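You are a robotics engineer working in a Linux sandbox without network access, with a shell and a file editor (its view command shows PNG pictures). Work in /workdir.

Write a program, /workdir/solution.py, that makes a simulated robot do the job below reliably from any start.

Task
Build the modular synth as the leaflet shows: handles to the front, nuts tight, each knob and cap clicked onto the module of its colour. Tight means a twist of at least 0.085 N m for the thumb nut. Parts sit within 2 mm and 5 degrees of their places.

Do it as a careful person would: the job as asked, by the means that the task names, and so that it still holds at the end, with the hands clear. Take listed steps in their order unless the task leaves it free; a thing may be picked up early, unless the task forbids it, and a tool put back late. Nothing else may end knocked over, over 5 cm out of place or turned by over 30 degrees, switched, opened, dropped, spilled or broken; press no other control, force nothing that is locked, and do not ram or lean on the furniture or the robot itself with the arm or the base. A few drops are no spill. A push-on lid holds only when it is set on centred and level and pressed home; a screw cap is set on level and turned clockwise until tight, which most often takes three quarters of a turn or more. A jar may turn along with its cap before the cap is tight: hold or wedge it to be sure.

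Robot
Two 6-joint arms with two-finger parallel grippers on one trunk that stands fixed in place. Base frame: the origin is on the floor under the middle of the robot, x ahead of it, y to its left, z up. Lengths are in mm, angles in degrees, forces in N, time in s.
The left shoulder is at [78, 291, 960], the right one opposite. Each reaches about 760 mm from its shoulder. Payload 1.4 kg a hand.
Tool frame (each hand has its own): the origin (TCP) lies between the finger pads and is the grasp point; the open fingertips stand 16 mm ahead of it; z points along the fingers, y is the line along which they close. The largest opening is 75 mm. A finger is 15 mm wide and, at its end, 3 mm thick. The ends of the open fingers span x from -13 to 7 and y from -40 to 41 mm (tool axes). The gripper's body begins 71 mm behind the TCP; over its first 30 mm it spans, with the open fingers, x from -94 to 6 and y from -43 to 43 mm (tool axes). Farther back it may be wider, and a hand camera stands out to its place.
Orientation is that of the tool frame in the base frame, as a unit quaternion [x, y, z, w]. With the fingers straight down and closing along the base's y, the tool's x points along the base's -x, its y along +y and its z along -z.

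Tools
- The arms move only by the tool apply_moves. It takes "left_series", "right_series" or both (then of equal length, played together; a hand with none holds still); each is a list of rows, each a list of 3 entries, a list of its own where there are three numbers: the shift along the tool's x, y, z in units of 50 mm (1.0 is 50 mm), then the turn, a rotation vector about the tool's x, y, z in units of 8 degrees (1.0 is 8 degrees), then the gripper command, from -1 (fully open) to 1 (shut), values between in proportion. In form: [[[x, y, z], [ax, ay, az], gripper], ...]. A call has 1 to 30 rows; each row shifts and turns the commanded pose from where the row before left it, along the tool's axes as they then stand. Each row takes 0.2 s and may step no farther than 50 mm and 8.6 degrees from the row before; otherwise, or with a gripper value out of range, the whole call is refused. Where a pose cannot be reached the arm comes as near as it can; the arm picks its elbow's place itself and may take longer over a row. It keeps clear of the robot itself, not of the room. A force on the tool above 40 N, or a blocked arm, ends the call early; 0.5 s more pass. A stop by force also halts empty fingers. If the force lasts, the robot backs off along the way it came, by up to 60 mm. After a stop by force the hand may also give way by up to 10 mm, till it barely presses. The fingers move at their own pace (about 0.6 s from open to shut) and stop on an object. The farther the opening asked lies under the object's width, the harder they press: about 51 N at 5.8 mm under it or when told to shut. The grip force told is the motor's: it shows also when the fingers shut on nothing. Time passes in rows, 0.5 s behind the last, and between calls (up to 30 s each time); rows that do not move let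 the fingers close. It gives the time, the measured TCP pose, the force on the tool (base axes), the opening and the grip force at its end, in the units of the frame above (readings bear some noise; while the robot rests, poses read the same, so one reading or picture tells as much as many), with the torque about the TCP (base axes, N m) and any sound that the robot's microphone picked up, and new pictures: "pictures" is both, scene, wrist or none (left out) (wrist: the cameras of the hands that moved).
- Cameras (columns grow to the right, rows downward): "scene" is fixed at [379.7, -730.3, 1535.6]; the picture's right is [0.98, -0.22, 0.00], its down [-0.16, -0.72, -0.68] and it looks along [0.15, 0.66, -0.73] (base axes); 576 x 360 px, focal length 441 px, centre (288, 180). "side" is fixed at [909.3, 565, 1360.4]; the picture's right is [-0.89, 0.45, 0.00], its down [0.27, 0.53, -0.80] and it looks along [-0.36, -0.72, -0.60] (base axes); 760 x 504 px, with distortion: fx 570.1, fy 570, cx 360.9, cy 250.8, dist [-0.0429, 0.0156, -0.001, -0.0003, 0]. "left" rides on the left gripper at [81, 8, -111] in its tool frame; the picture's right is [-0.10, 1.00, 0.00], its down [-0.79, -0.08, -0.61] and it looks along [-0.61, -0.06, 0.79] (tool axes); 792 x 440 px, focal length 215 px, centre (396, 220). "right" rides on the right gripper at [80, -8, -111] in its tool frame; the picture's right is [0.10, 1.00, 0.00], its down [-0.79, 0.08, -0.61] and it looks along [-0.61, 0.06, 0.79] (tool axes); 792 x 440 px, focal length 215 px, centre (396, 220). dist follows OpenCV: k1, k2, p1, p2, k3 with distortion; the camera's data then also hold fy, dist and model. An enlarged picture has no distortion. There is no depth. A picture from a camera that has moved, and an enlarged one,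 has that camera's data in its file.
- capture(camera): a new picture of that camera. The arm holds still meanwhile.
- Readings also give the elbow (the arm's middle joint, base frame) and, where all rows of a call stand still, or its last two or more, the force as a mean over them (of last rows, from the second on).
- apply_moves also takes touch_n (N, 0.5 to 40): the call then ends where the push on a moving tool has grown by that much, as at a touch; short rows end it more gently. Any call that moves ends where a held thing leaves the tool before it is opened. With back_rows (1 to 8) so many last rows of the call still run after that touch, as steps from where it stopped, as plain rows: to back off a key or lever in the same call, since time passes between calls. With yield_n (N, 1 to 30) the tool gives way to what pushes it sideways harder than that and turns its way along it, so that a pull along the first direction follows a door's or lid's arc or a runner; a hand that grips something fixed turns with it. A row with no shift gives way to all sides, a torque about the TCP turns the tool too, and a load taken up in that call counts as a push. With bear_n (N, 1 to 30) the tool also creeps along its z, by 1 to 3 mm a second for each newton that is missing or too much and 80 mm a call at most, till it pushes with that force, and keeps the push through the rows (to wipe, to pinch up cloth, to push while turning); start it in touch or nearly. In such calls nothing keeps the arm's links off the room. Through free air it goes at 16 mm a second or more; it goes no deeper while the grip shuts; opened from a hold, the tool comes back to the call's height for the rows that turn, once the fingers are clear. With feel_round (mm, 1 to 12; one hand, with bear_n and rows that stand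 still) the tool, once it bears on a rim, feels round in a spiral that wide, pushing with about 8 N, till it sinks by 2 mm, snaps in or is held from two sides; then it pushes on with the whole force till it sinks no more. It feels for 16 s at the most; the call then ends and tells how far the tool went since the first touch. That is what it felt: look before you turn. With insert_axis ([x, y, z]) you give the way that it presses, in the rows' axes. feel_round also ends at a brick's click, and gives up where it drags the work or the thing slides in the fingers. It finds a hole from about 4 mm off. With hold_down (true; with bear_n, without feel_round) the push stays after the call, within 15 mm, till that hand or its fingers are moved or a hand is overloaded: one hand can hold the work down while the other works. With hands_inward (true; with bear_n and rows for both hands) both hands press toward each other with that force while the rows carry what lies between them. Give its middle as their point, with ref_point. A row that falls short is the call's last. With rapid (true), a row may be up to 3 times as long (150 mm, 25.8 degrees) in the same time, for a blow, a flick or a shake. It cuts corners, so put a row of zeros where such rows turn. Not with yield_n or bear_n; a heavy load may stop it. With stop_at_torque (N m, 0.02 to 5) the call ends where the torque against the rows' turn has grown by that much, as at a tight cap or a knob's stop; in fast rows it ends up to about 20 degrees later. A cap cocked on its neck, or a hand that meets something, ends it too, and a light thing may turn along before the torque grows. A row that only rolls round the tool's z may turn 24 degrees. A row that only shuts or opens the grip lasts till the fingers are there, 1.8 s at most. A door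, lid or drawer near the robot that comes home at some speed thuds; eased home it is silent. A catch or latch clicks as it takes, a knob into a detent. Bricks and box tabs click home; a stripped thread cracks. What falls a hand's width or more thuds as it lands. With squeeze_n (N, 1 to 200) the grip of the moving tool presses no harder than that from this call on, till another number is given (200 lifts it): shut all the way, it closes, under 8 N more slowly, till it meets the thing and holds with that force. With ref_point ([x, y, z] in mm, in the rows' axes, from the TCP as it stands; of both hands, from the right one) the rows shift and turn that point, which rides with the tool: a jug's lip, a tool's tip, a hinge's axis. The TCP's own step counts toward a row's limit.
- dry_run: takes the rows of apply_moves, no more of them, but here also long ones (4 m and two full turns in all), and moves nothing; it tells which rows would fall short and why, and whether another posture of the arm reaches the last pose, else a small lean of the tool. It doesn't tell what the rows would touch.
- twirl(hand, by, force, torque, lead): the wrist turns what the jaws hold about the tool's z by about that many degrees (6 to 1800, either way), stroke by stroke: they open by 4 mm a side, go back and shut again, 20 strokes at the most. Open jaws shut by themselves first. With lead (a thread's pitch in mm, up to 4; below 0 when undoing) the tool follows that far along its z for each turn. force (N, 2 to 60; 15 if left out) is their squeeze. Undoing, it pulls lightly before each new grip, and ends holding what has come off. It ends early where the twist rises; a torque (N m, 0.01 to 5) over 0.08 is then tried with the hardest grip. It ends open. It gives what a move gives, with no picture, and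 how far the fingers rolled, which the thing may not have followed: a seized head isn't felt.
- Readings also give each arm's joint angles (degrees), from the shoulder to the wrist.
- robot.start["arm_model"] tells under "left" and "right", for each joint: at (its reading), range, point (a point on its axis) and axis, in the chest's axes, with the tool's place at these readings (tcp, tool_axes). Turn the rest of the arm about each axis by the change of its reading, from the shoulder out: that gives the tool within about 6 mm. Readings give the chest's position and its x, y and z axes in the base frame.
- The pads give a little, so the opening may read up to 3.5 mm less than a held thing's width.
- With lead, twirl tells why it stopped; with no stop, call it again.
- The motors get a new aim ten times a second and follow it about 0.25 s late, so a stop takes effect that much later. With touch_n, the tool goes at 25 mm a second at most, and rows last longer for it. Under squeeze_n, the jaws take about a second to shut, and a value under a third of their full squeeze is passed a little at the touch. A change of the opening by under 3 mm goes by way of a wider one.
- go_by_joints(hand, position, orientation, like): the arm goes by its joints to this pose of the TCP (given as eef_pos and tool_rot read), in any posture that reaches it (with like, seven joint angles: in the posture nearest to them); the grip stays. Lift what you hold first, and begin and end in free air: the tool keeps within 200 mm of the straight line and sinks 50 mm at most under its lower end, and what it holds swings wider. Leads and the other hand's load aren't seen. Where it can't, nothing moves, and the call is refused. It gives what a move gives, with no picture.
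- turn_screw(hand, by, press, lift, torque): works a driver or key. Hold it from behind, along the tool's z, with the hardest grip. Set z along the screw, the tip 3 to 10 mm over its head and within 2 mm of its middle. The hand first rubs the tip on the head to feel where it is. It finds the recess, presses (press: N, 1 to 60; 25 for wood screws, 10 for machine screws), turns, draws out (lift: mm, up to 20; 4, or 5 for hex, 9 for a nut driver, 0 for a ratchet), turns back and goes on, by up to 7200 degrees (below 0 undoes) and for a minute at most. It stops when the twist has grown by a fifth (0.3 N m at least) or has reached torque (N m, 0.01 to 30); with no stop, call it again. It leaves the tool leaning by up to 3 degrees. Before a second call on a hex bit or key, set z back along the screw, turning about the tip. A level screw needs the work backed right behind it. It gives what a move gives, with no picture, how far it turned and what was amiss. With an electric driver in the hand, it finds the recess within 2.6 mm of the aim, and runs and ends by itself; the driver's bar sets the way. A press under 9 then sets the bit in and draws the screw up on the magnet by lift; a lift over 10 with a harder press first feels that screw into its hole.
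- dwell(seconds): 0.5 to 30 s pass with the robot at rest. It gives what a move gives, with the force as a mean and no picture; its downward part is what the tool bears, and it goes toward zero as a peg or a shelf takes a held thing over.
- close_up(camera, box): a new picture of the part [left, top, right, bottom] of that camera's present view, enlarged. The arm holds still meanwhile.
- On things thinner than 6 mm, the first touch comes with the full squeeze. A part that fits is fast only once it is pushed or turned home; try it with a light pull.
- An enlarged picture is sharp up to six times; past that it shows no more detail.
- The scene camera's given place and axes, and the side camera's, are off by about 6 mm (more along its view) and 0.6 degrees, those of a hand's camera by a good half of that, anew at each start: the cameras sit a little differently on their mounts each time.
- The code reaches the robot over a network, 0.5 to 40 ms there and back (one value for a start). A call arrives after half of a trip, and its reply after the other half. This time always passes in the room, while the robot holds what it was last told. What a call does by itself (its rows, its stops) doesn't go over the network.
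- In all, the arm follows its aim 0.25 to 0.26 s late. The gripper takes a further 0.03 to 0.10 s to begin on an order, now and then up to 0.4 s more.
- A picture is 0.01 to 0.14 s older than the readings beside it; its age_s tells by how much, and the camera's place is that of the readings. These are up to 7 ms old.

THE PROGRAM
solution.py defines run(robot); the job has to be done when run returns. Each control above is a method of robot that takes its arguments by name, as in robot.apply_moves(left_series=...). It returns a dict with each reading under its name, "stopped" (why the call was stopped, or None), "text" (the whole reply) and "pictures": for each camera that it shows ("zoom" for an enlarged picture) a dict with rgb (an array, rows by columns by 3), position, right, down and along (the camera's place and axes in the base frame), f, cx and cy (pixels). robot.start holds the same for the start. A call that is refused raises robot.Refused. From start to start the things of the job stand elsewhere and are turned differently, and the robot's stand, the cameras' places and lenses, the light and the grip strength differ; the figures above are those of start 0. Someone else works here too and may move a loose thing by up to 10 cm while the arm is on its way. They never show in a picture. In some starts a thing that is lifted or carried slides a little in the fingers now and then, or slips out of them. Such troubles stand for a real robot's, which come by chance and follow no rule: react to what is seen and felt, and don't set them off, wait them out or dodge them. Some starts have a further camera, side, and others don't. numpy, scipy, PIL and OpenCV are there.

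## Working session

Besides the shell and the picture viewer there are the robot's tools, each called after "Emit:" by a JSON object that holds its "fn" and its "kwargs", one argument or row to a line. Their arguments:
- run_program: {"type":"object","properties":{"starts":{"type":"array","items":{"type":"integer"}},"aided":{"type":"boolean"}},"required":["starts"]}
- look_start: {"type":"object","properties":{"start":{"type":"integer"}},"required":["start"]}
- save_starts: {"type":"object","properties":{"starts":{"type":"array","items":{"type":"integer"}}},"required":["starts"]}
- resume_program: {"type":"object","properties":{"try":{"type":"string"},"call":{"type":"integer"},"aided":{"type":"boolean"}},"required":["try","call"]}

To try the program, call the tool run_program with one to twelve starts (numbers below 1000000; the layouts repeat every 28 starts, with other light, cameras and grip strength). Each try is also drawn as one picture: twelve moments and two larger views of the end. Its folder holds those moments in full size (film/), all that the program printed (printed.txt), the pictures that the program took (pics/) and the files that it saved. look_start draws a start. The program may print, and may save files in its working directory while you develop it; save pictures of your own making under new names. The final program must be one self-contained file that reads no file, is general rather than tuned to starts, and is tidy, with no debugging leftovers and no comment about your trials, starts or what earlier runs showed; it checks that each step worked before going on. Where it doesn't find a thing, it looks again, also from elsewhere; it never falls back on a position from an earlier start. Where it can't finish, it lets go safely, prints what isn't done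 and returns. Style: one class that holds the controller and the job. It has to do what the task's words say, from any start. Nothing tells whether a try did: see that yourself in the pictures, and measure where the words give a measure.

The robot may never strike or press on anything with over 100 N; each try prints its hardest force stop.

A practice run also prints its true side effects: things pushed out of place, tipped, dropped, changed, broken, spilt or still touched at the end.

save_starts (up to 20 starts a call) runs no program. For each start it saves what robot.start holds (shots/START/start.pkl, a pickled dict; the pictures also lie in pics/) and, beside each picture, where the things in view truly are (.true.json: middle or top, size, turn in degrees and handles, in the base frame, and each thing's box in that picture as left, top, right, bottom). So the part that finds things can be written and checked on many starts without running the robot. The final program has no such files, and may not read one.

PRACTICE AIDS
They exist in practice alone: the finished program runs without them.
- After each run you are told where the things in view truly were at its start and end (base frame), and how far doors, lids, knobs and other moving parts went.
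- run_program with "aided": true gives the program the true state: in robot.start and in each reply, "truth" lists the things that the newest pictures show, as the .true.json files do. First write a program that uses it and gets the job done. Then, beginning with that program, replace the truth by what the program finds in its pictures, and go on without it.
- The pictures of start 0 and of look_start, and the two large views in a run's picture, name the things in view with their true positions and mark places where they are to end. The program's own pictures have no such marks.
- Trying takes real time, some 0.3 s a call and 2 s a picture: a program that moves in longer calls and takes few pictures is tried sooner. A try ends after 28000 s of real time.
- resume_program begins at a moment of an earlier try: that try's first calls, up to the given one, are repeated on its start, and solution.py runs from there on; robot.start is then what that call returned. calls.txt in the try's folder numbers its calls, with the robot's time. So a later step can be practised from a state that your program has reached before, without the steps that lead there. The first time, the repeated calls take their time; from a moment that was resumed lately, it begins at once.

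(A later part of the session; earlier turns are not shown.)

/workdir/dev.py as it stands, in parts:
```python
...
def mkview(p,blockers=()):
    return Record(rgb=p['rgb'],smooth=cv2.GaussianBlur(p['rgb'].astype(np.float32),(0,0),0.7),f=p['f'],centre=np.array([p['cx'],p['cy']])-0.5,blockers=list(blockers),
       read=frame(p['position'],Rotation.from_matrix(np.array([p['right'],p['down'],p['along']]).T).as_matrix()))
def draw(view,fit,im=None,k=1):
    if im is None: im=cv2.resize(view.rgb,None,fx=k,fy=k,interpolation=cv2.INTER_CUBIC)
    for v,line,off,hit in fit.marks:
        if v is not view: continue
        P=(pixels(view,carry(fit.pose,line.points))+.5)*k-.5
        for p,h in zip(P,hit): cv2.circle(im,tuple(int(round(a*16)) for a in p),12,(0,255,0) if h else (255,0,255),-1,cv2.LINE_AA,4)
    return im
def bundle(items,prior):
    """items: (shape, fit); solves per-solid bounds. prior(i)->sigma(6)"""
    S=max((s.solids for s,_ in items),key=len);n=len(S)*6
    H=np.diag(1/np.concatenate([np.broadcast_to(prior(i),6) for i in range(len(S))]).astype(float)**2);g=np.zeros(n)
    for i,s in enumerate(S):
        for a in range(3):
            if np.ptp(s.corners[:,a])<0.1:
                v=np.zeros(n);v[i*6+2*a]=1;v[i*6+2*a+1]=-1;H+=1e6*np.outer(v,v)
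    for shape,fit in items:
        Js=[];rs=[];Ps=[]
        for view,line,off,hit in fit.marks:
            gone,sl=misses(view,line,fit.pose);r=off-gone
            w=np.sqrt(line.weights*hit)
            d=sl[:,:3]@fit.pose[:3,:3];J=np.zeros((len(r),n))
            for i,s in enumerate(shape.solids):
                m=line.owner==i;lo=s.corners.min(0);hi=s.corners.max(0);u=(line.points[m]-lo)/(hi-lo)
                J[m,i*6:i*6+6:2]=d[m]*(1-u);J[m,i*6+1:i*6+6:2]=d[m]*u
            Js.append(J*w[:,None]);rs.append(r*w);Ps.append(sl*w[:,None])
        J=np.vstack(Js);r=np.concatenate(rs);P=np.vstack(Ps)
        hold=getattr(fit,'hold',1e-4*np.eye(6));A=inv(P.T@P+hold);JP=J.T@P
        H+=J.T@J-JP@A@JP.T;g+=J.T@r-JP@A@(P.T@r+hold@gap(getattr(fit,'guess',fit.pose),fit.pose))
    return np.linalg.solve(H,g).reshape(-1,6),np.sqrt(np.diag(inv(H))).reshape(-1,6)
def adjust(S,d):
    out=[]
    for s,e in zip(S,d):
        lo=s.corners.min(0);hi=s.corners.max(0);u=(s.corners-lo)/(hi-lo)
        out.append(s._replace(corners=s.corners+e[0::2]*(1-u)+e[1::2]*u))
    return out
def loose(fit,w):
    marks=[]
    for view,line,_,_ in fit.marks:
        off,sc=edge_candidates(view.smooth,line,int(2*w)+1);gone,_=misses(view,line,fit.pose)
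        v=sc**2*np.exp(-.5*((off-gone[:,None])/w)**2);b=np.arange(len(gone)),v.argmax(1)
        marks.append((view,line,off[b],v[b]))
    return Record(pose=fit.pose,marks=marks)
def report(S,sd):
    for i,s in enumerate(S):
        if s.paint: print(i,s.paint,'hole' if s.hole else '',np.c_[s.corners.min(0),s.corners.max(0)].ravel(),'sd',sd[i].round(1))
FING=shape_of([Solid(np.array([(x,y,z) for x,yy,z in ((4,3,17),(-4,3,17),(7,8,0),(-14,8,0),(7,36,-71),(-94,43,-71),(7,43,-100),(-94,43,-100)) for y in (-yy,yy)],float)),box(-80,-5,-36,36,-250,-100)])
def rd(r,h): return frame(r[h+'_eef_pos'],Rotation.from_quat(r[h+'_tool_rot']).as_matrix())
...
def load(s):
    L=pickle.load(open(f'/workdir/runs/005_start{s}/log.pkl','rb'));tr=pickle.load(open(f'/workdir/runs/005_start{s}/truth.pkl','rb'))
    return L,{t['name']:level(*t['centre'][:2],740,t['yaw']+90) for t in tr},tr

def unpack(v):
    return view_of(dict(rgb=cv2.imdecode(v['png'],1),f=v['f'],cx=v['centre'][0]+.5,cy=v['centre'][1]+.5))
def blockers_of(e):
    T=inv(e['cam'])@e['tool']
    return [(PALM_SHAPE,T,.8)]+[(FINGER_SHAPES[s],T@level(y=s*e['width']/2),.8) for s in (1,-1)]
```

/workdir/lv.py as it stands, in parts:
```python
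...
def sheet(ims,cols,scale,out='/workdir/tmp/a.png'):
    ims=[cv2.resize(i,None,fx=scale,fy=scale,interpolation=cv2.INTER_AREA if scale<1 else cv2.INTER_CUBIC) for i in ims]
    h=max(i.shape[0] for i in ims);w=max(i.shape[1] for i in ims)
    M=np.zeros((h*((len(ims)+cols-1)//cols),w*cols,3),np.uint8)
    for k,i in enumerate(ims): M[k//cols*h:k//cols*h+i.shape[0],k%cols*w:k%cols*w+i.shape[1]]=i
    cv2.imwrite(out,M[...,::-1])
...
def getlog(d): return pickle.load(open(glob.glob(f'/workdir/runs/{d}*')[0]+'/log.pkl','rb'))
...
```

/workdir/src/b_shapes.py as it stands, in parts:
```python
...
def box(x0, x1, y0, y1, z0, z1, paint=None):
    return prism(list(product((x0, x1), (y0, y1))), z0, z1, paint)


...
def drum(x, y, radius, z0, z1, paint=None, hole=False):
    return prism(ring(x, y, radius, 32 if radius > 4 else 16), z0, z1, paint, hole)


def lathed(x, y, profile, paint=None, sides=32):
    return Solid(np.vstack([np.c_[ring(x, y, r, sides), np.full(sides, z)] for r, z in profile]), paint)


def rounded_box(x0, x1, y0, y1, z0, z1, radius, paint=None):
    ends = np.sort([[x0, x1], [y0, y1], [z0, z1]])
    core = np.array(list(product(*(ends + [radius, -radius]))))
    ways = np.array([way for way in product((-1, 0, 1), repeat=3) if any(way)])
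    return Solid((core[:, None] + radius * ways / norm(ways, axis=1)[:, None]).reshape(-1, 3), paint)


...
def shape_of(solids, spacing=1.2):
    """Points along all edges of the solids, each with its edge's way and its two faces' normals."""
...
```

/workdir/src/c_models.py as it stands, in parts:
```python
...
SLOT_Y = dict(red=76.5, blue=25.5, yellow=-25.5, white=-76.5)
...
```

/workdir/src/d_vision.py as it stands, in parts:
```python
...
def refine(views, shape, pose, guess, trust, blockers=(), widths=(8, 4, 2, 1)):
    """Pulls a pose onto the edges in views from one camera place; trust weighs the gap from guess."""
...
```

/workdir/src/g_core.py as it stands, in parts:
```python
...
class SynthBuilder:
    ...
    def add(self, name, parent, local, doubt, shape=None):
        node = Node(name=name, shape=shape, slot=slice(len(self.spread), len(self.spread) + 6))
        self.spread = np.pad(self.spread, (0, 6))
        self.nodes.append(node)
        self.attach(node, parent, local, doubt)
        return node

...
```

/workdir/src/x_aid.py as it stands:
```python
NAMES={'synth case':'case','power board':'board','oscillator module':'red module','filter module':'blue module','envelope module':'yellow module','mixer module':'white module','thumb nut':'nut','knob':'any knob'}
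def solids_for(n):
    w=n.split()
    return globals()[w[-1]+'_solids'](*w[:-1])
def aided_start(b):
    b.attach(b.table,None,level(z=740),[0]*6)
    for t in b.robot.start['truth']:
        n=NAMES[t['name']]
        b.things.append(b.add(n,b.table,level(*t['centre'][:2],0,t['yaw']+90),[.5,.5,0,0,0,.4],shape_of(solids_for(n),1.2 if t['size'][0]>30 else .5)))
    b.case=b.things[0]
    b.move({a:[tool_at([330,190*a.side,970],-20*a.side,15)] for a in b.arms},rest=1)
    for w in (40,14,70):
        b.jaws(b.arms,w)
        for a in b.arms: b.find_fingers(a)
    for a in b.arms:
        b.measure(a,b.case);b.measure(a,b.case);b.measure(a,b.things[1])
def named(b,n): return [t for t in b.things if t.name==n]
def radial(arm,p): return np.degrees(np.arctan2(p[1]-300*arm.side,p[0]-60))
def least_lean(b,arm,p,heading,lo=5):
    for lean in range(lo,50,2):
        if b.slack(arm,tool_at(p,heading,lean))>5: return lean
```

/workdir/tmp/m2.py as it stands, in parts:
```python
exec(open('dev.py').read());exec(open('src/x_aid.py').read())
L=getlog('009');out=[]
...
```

View /workdir/tmp/a.png

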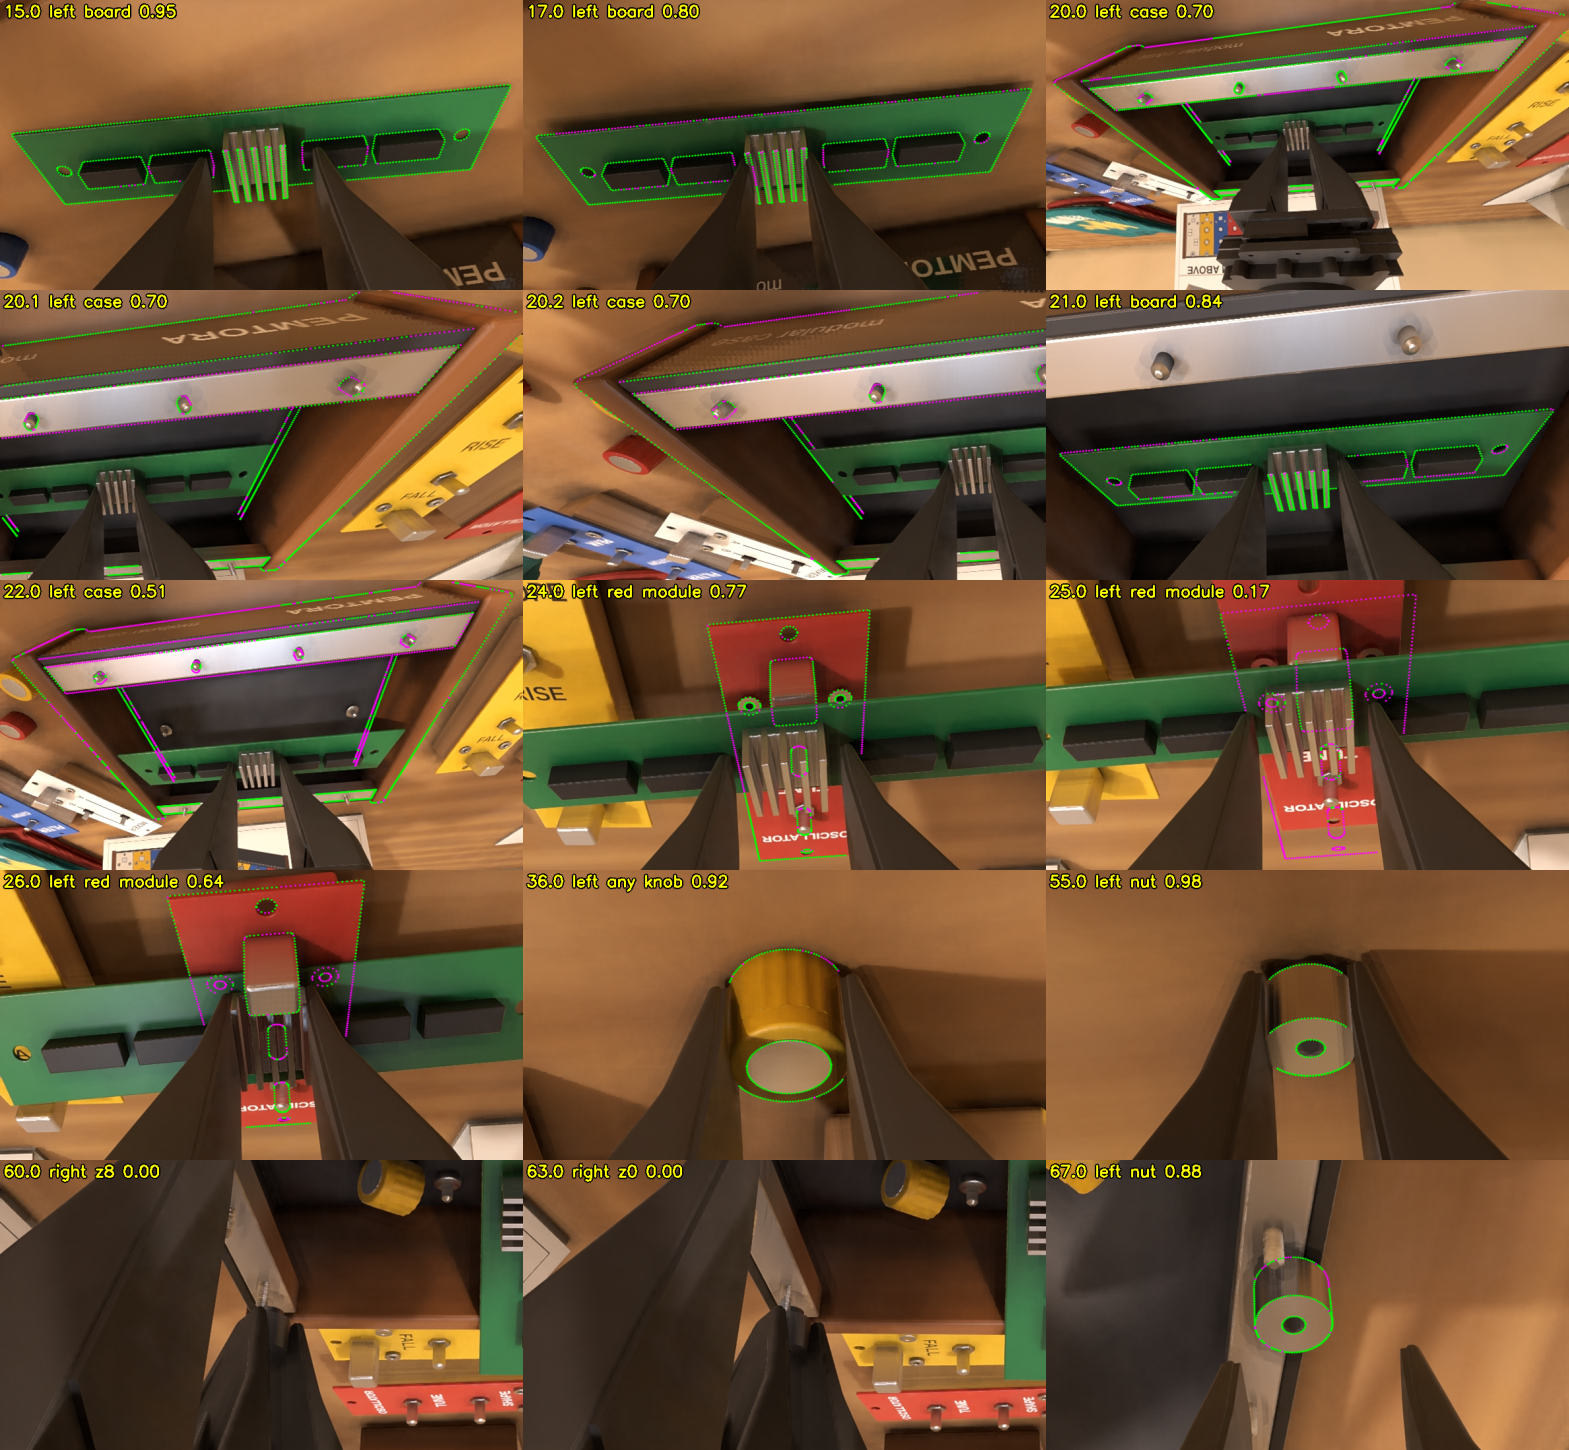

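```bash
cd /workdir && cat > tmp/m4.py <<'E'
exec(open('dev.py').read());exec(open('src/x_aid.py').read())
L=getlog('010')
E=[L[i] for i in (7,10,12,13,18,20,41)]
for e in E:
    e['v']=[unpack(v) for v in e['views']]
    e['b']=blockers_of(e)+[(shape_of(solids_for(n)),inv(e['cam'])@T,0) for n,T in e['others'] if n=='board']
E[-1]['v']+=[unpack(L[i]['views'][0]) for i in (52,68)]
S=[]
for s in (-1,1):
    S+=[box(s*55.1,s*68.4,-102.5,102.5,52,52.02,'light'),box(s*55.6,s*68.4,-102.5,102.5,44,51.5),box(s*68.4,s*71.3,-102.7,102.7,1,51.3),rounded_box(-74,74,s*102.8,s*114.7,-0.2,54.4,2,'any'),
      drum(0,s*80.2,5,10.4,10.42,'light'),lathed(0,s*80.2,[(2,10.6),(2,17),(1.2,18)],'any',16)]
    S+=[lathed(s*61.2,y,[(1.85,52.2),(1.85,52+(8.3 if s>0 else 4.9)),(1,52+(9.3 if s>0 else 5.9))],'any',16) for y in SLOT_Y.values()]
S+=[box(-70,70,-102.7,102.7,6.8,6.82,'blue'),box(-72.02,-72,-104,104,0.6,51.8,'any')]
for w in (6,5,4,3,2,1.5,1):
    items=[];sh=shape_of(S,.8)
    for e in E:
        f=refine(e['v'],sh,e['pose'],e['pose'],np.eye(6)*.01,e['b'],(max(w,2),max(w/2,1)));e['pose']=f.pose;e['f']=f
        items.append((sh,loose(f,w)))
    d,sd=bundle(items,lambda i:.5)
    S=adjust(S,d)
    m=lambda i:(S[i].corners.min(0)+S[i].corners.max(0))/2
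    c=sum(m(i) for i in (6,7,8,9,16,17,18,19))/8;c[2]=S[0].corners[:,2].max();k=122.5/((m(16)+m(17)+m(18)+m(19)-m(6)-m(7)-m(8)-m(9))[0]/4)
    c[0]=(m(0)[0]+m(10)[0])/2;k=229.2/(S[13].corners[:,1].max()-S[3].corners[:,1].min())
    S=[s._replace(corners=(s.corners-c)*k+[0,0,52]) for s in S]
    print([round(float(e['f'].share),2) for e in E])
report(S,sd)
sheet([draw(E[i]['v'][k],E[i]['f']) for i,k in ((2,1),(2,2),(3,1),(5,1),(6,-1),(6,-2))],2,1)
E
python tmp/m4.py
```

```text
[0.85, 0.8, 0.8, 0.81, 0.67, 0.67, 0.45]
[0.79, 0.81, 0.83, 0.89, 0.85, 0.87, 0.49]
[0.83, 0.82, 0.85, 0.91, 0.86, 0.88, 0.48]
[0.92, 0.83, 0.87, 0.93, 0.9, 0.91, 0.52]
[0.95, 0.83, 0.89, 0.94, 0.91, 0.92, 0.56]
[0.95, 0.83, 0.92, 0.94, 0.92, 0.93, 0.57]
[0.95, 0.83, 0.92, 0.94, 0.92, 0.93, 0.57]
0 light  [ -67.78  -55.08 -103.09  102.87   51.98   52.  ] sd [0.1 0.1 0.5 0.1 0.1 0.1]
3 any  [ -74.08   73.57 -115.06 -102.51    5.61   54.21] sd [0.1 0.1 0.2 0.1 0.1 0.1]
4 light  [ -4.5    5.44 -85.41 -75.69  10.27  10.29] sd [0.2 0.2 0.2 0.2 0.2 0.2]
5 any  [ -1.48   2.64 -82.1  -78.79  10.33  17.16] sd [0.2 0.2 0.2 0.2 0.3 0.3]
6 any  [-62.92 -59.1   75.17  78.88  52.    56.98] sd [0.1 0.1 0.2 0.2 0.2 0.2]
7 any  [-63.06 -59.2   23.83  27.67  52.21  57.7 ] sd [0.1 0.1 0.1 0.1 0.1 0.2]
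8 any  [-63.09 -59.35 -27.34 -23.56  52.33  58.03] sd [0.1 0.1 0.1 0.1 0.1 0.1]
9 any  [-63.18 -59.41 -78.3  -74.53  52.37  57.64] sd [0.1 0.1 0.2 0.2 0.2 0.2]
10 light  [  54.91   67.95 -102.67  102.64   52.28   52.3 ] sd [0.1 0.1 0.5 0.2 0.1 0.1]
13 any  [-74.11  74.34 103.32 114.14   0.03  55.14] sd [0.1 0.2 0.1 0.1 0.1 0.1]
14 light  [-4.59  5.27 75.72 85.49 10.42 10.44] sd [0.2 0.2 0.2 0.2 0.2 0.2]
15 any  [-1.27  2.09 78.88 82.45  6.44 17.34] sd [0.2 0.2 0.2 0.2 0.3 0.2]
16 any  [60.52 62.31 75.53 76.99 51.98 62.14] sd [0.2 0.1 0.2 0.2 0.2 0.3]
17 any  [60.58 64.06 24.11 27.78 52.53 60.41] sd [0.1 0.2 0.2 0.2 0.2 0.2]
18 any  [ 59.38  62.12 -26.62 -25.43  51.74  61.91] sd [0.1 0.2 0.1 0.1 0.2 0.3]
19 any  [ 59.9   61.51 -77.55 -76.6   51.27  61.19] sd [0.2 0.2 0.2 0.2 0.5 0.3]
20 blue  [ -69.87   70.22 -102.98  103.07    6.79    6.81] sd [0.5 0.5 0.5 0.1 0.1 0.1]
21 any  [ -71.79  -71.77 -103.59  104.01    2.8    51.9 ] sd [0.1 0.1 0.4 0.5 0.1 0.1]
```

View /workdir/tmp/a.png

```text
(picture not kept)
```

```bash
cd /workdir && python - <<'E'
s=open('dev.py').read()
if 'raw=False' not in s:
    s=s.replace("def bundle(items,prior):","def bundle(items,prior,raw=False):").replace("    return np.linalg.solve(H,g).reshape(-1,6)","    if raw: return H,g\n    return np.linalg.solve(H,g).reshape(-1,6)")
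    s+='''
def bounds(S): return np.concatenate([np.c_[s.corners.min(0),s.corners.max(0)].ravel() for s in S])
def pstep(make,P,items,sig=.5):
    H,g=bundle(items,lambda i:1e3,True);b0=bounds(make(**P))
    M=np.array([(bounds(make(**{**P,k:P[k]+.01}))-b0)/.01 for k in P]).T
    A=M.T@H@M+np.eye(len(P))/sig**2;x=np.linalg.solve(A,M.T@g)
    return {k:round(float(P[k]+d),2) for k,d in zip(P,x)}
'''
    open('dev.py','w').write(s)
E
cat > tmp/m4.py <<'E'
exec(open('dev.py').read());exec(open('src/x_aid.py').read())
L=getlog('010')
E=[L[i] for i in (7,10,12,13,18,20)]
for e in E:
    e['v']=[unpack(v) for v in e['views']]
    e['b']=blockers_of(e)+[(shape_of(solids_for(n)),inv(e['cam'])@T,0) for n,T in e['others'] if n=='board']
PP=pickle.load(open('tmp/poses.pkl','rb'))
for s in (0,7,9):
    D,_,_=load(s)
    for (s2,h,i),d in list(PP.items())[::2]:
        if s2==s and d['case'][1]>.87:
            vs=[mkview(D[i+k]) for k in (1,2)]
            E.append(dict(v=vs,pose=d['case'][0],b=[(FING,inv(vs[0].read)@rd(D[i]['r'],h),4)]))
print(len(E))
def make(ri,ro,cx,ci,cz,c0,sy,sz,sr,pz,py1,py2,fz,rz,fl,wx,w0,wz,pr,sr2,re):
  S=[]
  for s in (-1,1):
    S+=[box(s*ri,s*ro,-re,re,52,52.02,'light'),box(s*55.4,s*68,-103,103,44,51.6),box(s*68,s*71.3,-103,103,4,51.3),rounded_box(-cx,cx,s*ci,s*114.6,c0,cz,2,'any'),
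      drum(0,s*sy,sr,sz,sz+.02,'any'),lathed(0,s*sy,[(2,sz+.2),(2,pz-1),(1.2,pz)],'any',16)]
    t=rz if s>0 else fz;r=sr2 if s>0 else pr
    S+=[lathed(s*61.25,y,[(r,52.2),(r,t-1),(r-.8,t)],'any',16) for y in (-py2,-py1,py1,py2)]
  return S+[box(-70,70,-ci+.1,ci-.1,fl,fl+.02,'blue'),box(-70,70,-104,104,4,6.3),box(-wx-.02,-wx,-104,104,w0,wz,'any')]
P=dict(ri=55,ro=67.9,cx=74,ci=103,cz=54.5,c0=0,sy=80.2,sz=10.4,sr=5,pz=18,py1=25.5,py2=76.5,fz=58,rz=61.5,fl=6.8,wx=71.9,w0=1,wz=51.9,pr=1.9,sr2=1.9,re=102.7)
for w in (5,4,3,2,2,1.5,1):
    items=[];sh=shape_of(make(**P),1)
    for e in E:
        f=refine(e['v'],sh,e['pose'],e['pose'],np.eye(6)*.01,e['b'],(max(w,2),max(w/2,1)));e['pose']=f.pose;e['f']=f
        items.append((sh,loose(f,w)))
    P=pstep(make,P,items)
    print(np.mean([e['f'].share for e in E]).round(3),P)
print([round(float(e['f'].share),2) for e in E])
hit=np.zeros((2,30))
for e in E:
    for v,l,o,h in e['f'].marks: np.add.at(hit[0],l.owner,h*l.weights);np.add.at(hit[1],l.owner,l.weights)
print((hit[0]/(hit[1]+1e-9)).round(2))
E
python tmp/m4.py | tail -n 6
```

```text
0.94 {'ri': 54.94, 'ro': 67.87, 'cx': 74.11, 'ci': 102.82, 'cz': 54.69, 'c0': 0.15, 'sy': 80.29, 'sz': 10.76, 'sr': 4.91, 'pz': 17.33, 'py1': 25.54, 'py2': 76.54, 'fz': 58.13, 'rz': 61.4, 'fl': 6.98, 'wx': 71.71, 'w0': 0.73, 'wz': 51.8, 'pr': 1.78, 'sr2': 0.85, 're': 102.61}
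0.941 {'ri': 54.94, 'ro': 67.87, 'cx': 74.11, 'ci': 102.81, 'cz': 54.68, 'c0': 0.12, 'sy': 80.28, 'sz': 10.77, 'sr': 4.91, 'pz': 17.35, 'py1': 25.54, 'py2': 76.54, 'fz': 58.13, 'rz': 61.42, 'fl': 6.98, 'wx': 71.7, 'w0': 0.73, 'wz': 51.79, 'pr': 1.79, 'sr2': 0.84, 're': 102.6}
0.941 {'ri': 54.94, 'ro': 67.88, 'cx': 74.11, 'ci': 102.8, 'cz': 54.67, 'c0': 0.12, 'sy': 80.28, 'sz': 10.79, 'sr': 4.92, 'pz': 17.37, 'py1': 25.54, 'py2': 76.54, 'fz': 58.14, 'rz': 61.42, 'fl': 6.98, 'wx': 71.68, 'w0': 0.71, 'wz': 51.78, 'pr': 1.79, 'sr2': 0.84, 're': 102.59}
0.941 {'ri': 54.92, 'ro': 67.89, 'cx': 74.11, 'ci': 102.8, 'cz': 54.65, 'c0': 0.14, 'sy': 80.28, 'sz': 10.8, 'sr': 4.92, 'pz': 17.4, 'py1': 25.54, 'py2': 76.54, 'fz': 58.16, 'rz': 61.39, 'fl': 6.98, 'wx': 71.67, 'w0': 0.71, 'wz': 51.77, 'pr': 1.8, 'sr2': 0.84, 're': 102.58}
[0.88, 0.85, 0.9, 0.93, 0.91, 0.91, 0.97, 0.97, 0.98, 0.94, 0.97, 0.94, 0.96, 0.95, 0.9, 0.93, 0.96, 0.94, 0.93, 0.94, 0.98, 0.96, 0.97, 0.95, 0.92, 0.96, 0.96, 0.96, 0.96]
[0.98 0.   0.   0.9  0.91 0.78 0.92 0.95 0.93 0.9  0.98 0.   0.   0.88 0.91 0.76 0.92 0.9  0.92 0.91 0.93 0.   0.93 0.   0.   0.   0.   0.   0.   0.  ]
```

```bash
cd /workdir && ls -la . src tmp | head -100 && cat mk.sh && wc -l src/*
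```

```text
.:
total 100
drwxr-xr-x  8 agent agent  4096 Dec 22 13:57 .
drwxr-xr-x 22 root  root   4096 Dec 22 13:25 ..
-rw-r--r--  1 agent agent  4240 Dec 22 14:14 dev.py
-rw-r--r--  1 agent agent  1438 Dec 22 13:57 lv.py
-rwxr-xr-x  1 agent agent   176 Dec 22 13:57 mk.sh
-rw-r--r--  1 agent agent   525 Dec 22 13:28 mont.py
drwxr-xr-x  2 agent agent  4096 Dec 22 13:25 pics
drwxr-xr-x 18 agent agent  4096 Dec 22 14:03 runs
drwxr-xr-x 16 agent agent  4096 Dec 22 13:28 shots
-rw-r--r--  1 agent agent 41993 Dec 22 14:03 solution.py
drwxr-xr-x  2 agent agent  4096 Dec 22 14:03 src
drwxr-xr-x  3 agent agent  4096 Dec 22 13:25 start0
drwxr-xr-x  2 agent agent  4096 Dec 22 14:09 tmp

src:
total 76
drwxr-xr-x 2 agent agent  4096 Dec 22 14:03 .
drwxr-xr-x 8 agent agent  4096 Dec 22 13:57 ..
-rw-r--r-- 1 agent agent  1821 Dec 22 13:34 a_head.py
-rw-r--r-- 1 agent agent  4360 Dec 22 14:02 b_shapes.py
-rw-r--r-- 1 agent agent  2504 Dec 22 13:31 base0.py
-rw-r--r-- 1 agent agent  3368 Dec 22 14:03 c_models.py
-rw-r--r-- 1 agent agent  8613 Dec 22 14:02 d_vision.py
-rw-r--r-- 1 agent agent  2549 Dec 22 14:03 debug.py
-rw-r--r-- 1 agent agent  2749 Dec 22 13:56 e_arm.py
-rw-r--r-- 1 agent agent   466 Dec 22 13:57 f_misc.py
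-rw-r--r-- 1 agent agent 13053 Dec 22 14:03 g_core.py
-rw-r--r-- 1 agent agent  1139 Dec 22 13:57 x_aid.py
-rw-r--r-- 1 agent agent  1972 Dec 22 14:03 x_man.py

tmp:
total 10748
drwxr-xr-x 2 agent agent    4096 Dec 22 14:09 .
drwxr-xr-x 8 agent agent    4096 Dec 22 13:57 ..
-rw-r--r-- 1 agent agent 2614500 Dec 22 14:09 a.png
-rw-r--r-- 1 agent agent 2488132 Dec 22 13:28 b.png
-rw-r--r-- 1 agent agent 1046829 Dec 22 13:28 c.png
-rw-r--r-- 1 agent agent     712 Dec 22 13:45 c1.py
-rw-r--r-- 1 agent agent    2998 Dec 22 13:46 c2.py
-rw-r--r-- 1 agent agent    2368 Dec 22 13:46 f1.py
-rw-r--r-- 1 agent agent    1082 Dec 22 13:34 g1.py
-rw-r--r-- 1 agent agent    1242 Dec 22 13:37 g2.py
-rw-r--r-- 1 agent agent    1286 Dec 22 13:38 g3.py
-rw-r--r-- 1 agent agent    6426 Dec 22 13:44 g3.txt
-rw-r--r-- 1 agent agent     993 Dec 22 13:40 g4.py
-rw-r--r-- 1 agent agent     464 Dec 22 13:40 g5.py
-rw-r--r-- 1 agent agent    1092 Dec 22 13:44 g6.py
-rw-r--r-- 1 agent agent     941 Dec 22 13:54 h1.py
-rw-r--r-- 1 agent agent     919 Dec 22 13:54 h2.py
-rw-r--r-- 1 agent agent     413 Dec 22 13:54 h3.py
-rw-r--r-- 1 agent agent    1676 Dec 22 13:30 k.py
-rw-r--r-- 1 agent agent  182517 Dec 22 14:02 l9.pkl
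-rw-r--r-- 1 agent agent    1822 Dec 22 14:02 m1.py
-rw-r--r-- 1 agent agent     410 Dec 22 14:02 m2.py
-rw-r--r-- 1 agent agent    1253 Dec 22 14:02 m3.py
-rw-r--r-- 1 agent agent    1922 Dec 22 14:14 m4.py
-rw-r--r-- 1 agent agent    1424 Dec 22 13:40 o1.txt
-rw-r--r-- 1 agent agent   45142 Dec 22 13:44 poses.pkl
-rw-r--r-- 1 agent agent    2788 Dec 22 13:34 r.py
-rw-r--r-- 1 agent agent   73386 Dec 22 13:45 rows.pkl
-rw-r--r-- 1 agent agent  296514 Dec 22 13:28 sc00.png
-rw-r--r-- 1 agent agent  315256 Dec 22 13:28 sc01.png
-rw-r--r-- 1 agent agent  301156 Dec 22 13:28 sc02.png
-rw-r--r-- 1 agent agent  274201 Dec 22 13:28 sc03.png
-rw-r--r-- 1 agent agent  289008 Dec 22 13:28 sc04.png
-rw-r--r-- 1 agent agent  309917 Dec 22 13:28 sc05.png
-rw-r--r-- 1 agent agent  300753 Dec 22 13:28 sc06.png
-rw-r--r-- 1 agent agent  317507 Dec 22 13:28 sc07.png
-rw-r--r-- 1 agent agent  302276 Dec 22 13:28 sc08.png
-rw-r--r-- 1 agent agent  335614 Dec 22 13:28 sc09.png
-rw-r--r-- 1 agent agent  310281 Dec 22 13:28 sc10.png
-rw-r--r-- 1 agent agent  298886 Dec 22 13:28 sc11.png
-rw-r--r-- 1 agent agent  291583 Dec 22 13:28 sc12.png
-rw-r--r-- 1 agent agent  308502 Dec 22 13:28 sc13.png
-rw-r--r-- 1 agent agent     805 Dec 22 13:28 v.py
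-rw-r--r-- 1 agent agent  162480 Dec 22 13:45 wall.png
-rw-r--r-- 1 agent agent    1094 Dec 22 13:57 x1.py
-rw-r--r-- 1 agent agent    1903 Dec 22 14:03 x2.py
#!/bin/bash
# mk.sh [experiment files]: dev build
cd /workdir; cat src/[a-w]_*.py src/debug.py "$@" > solution.py; python -c "import ast;ast.parse(open('solution.py').read())"
   65 src/a_head.py
   89 src/b_shapes.py
   45 src/base0.py
   51 src/c_models.py
  161 src/d_vision.py
   46 src/debug.py
   56 src/e_arm.py
   10 src/f_misc.py
  260 src/g_core.py
   21 src/x_aid.py
   37 src/x_man.py
  841 total
```

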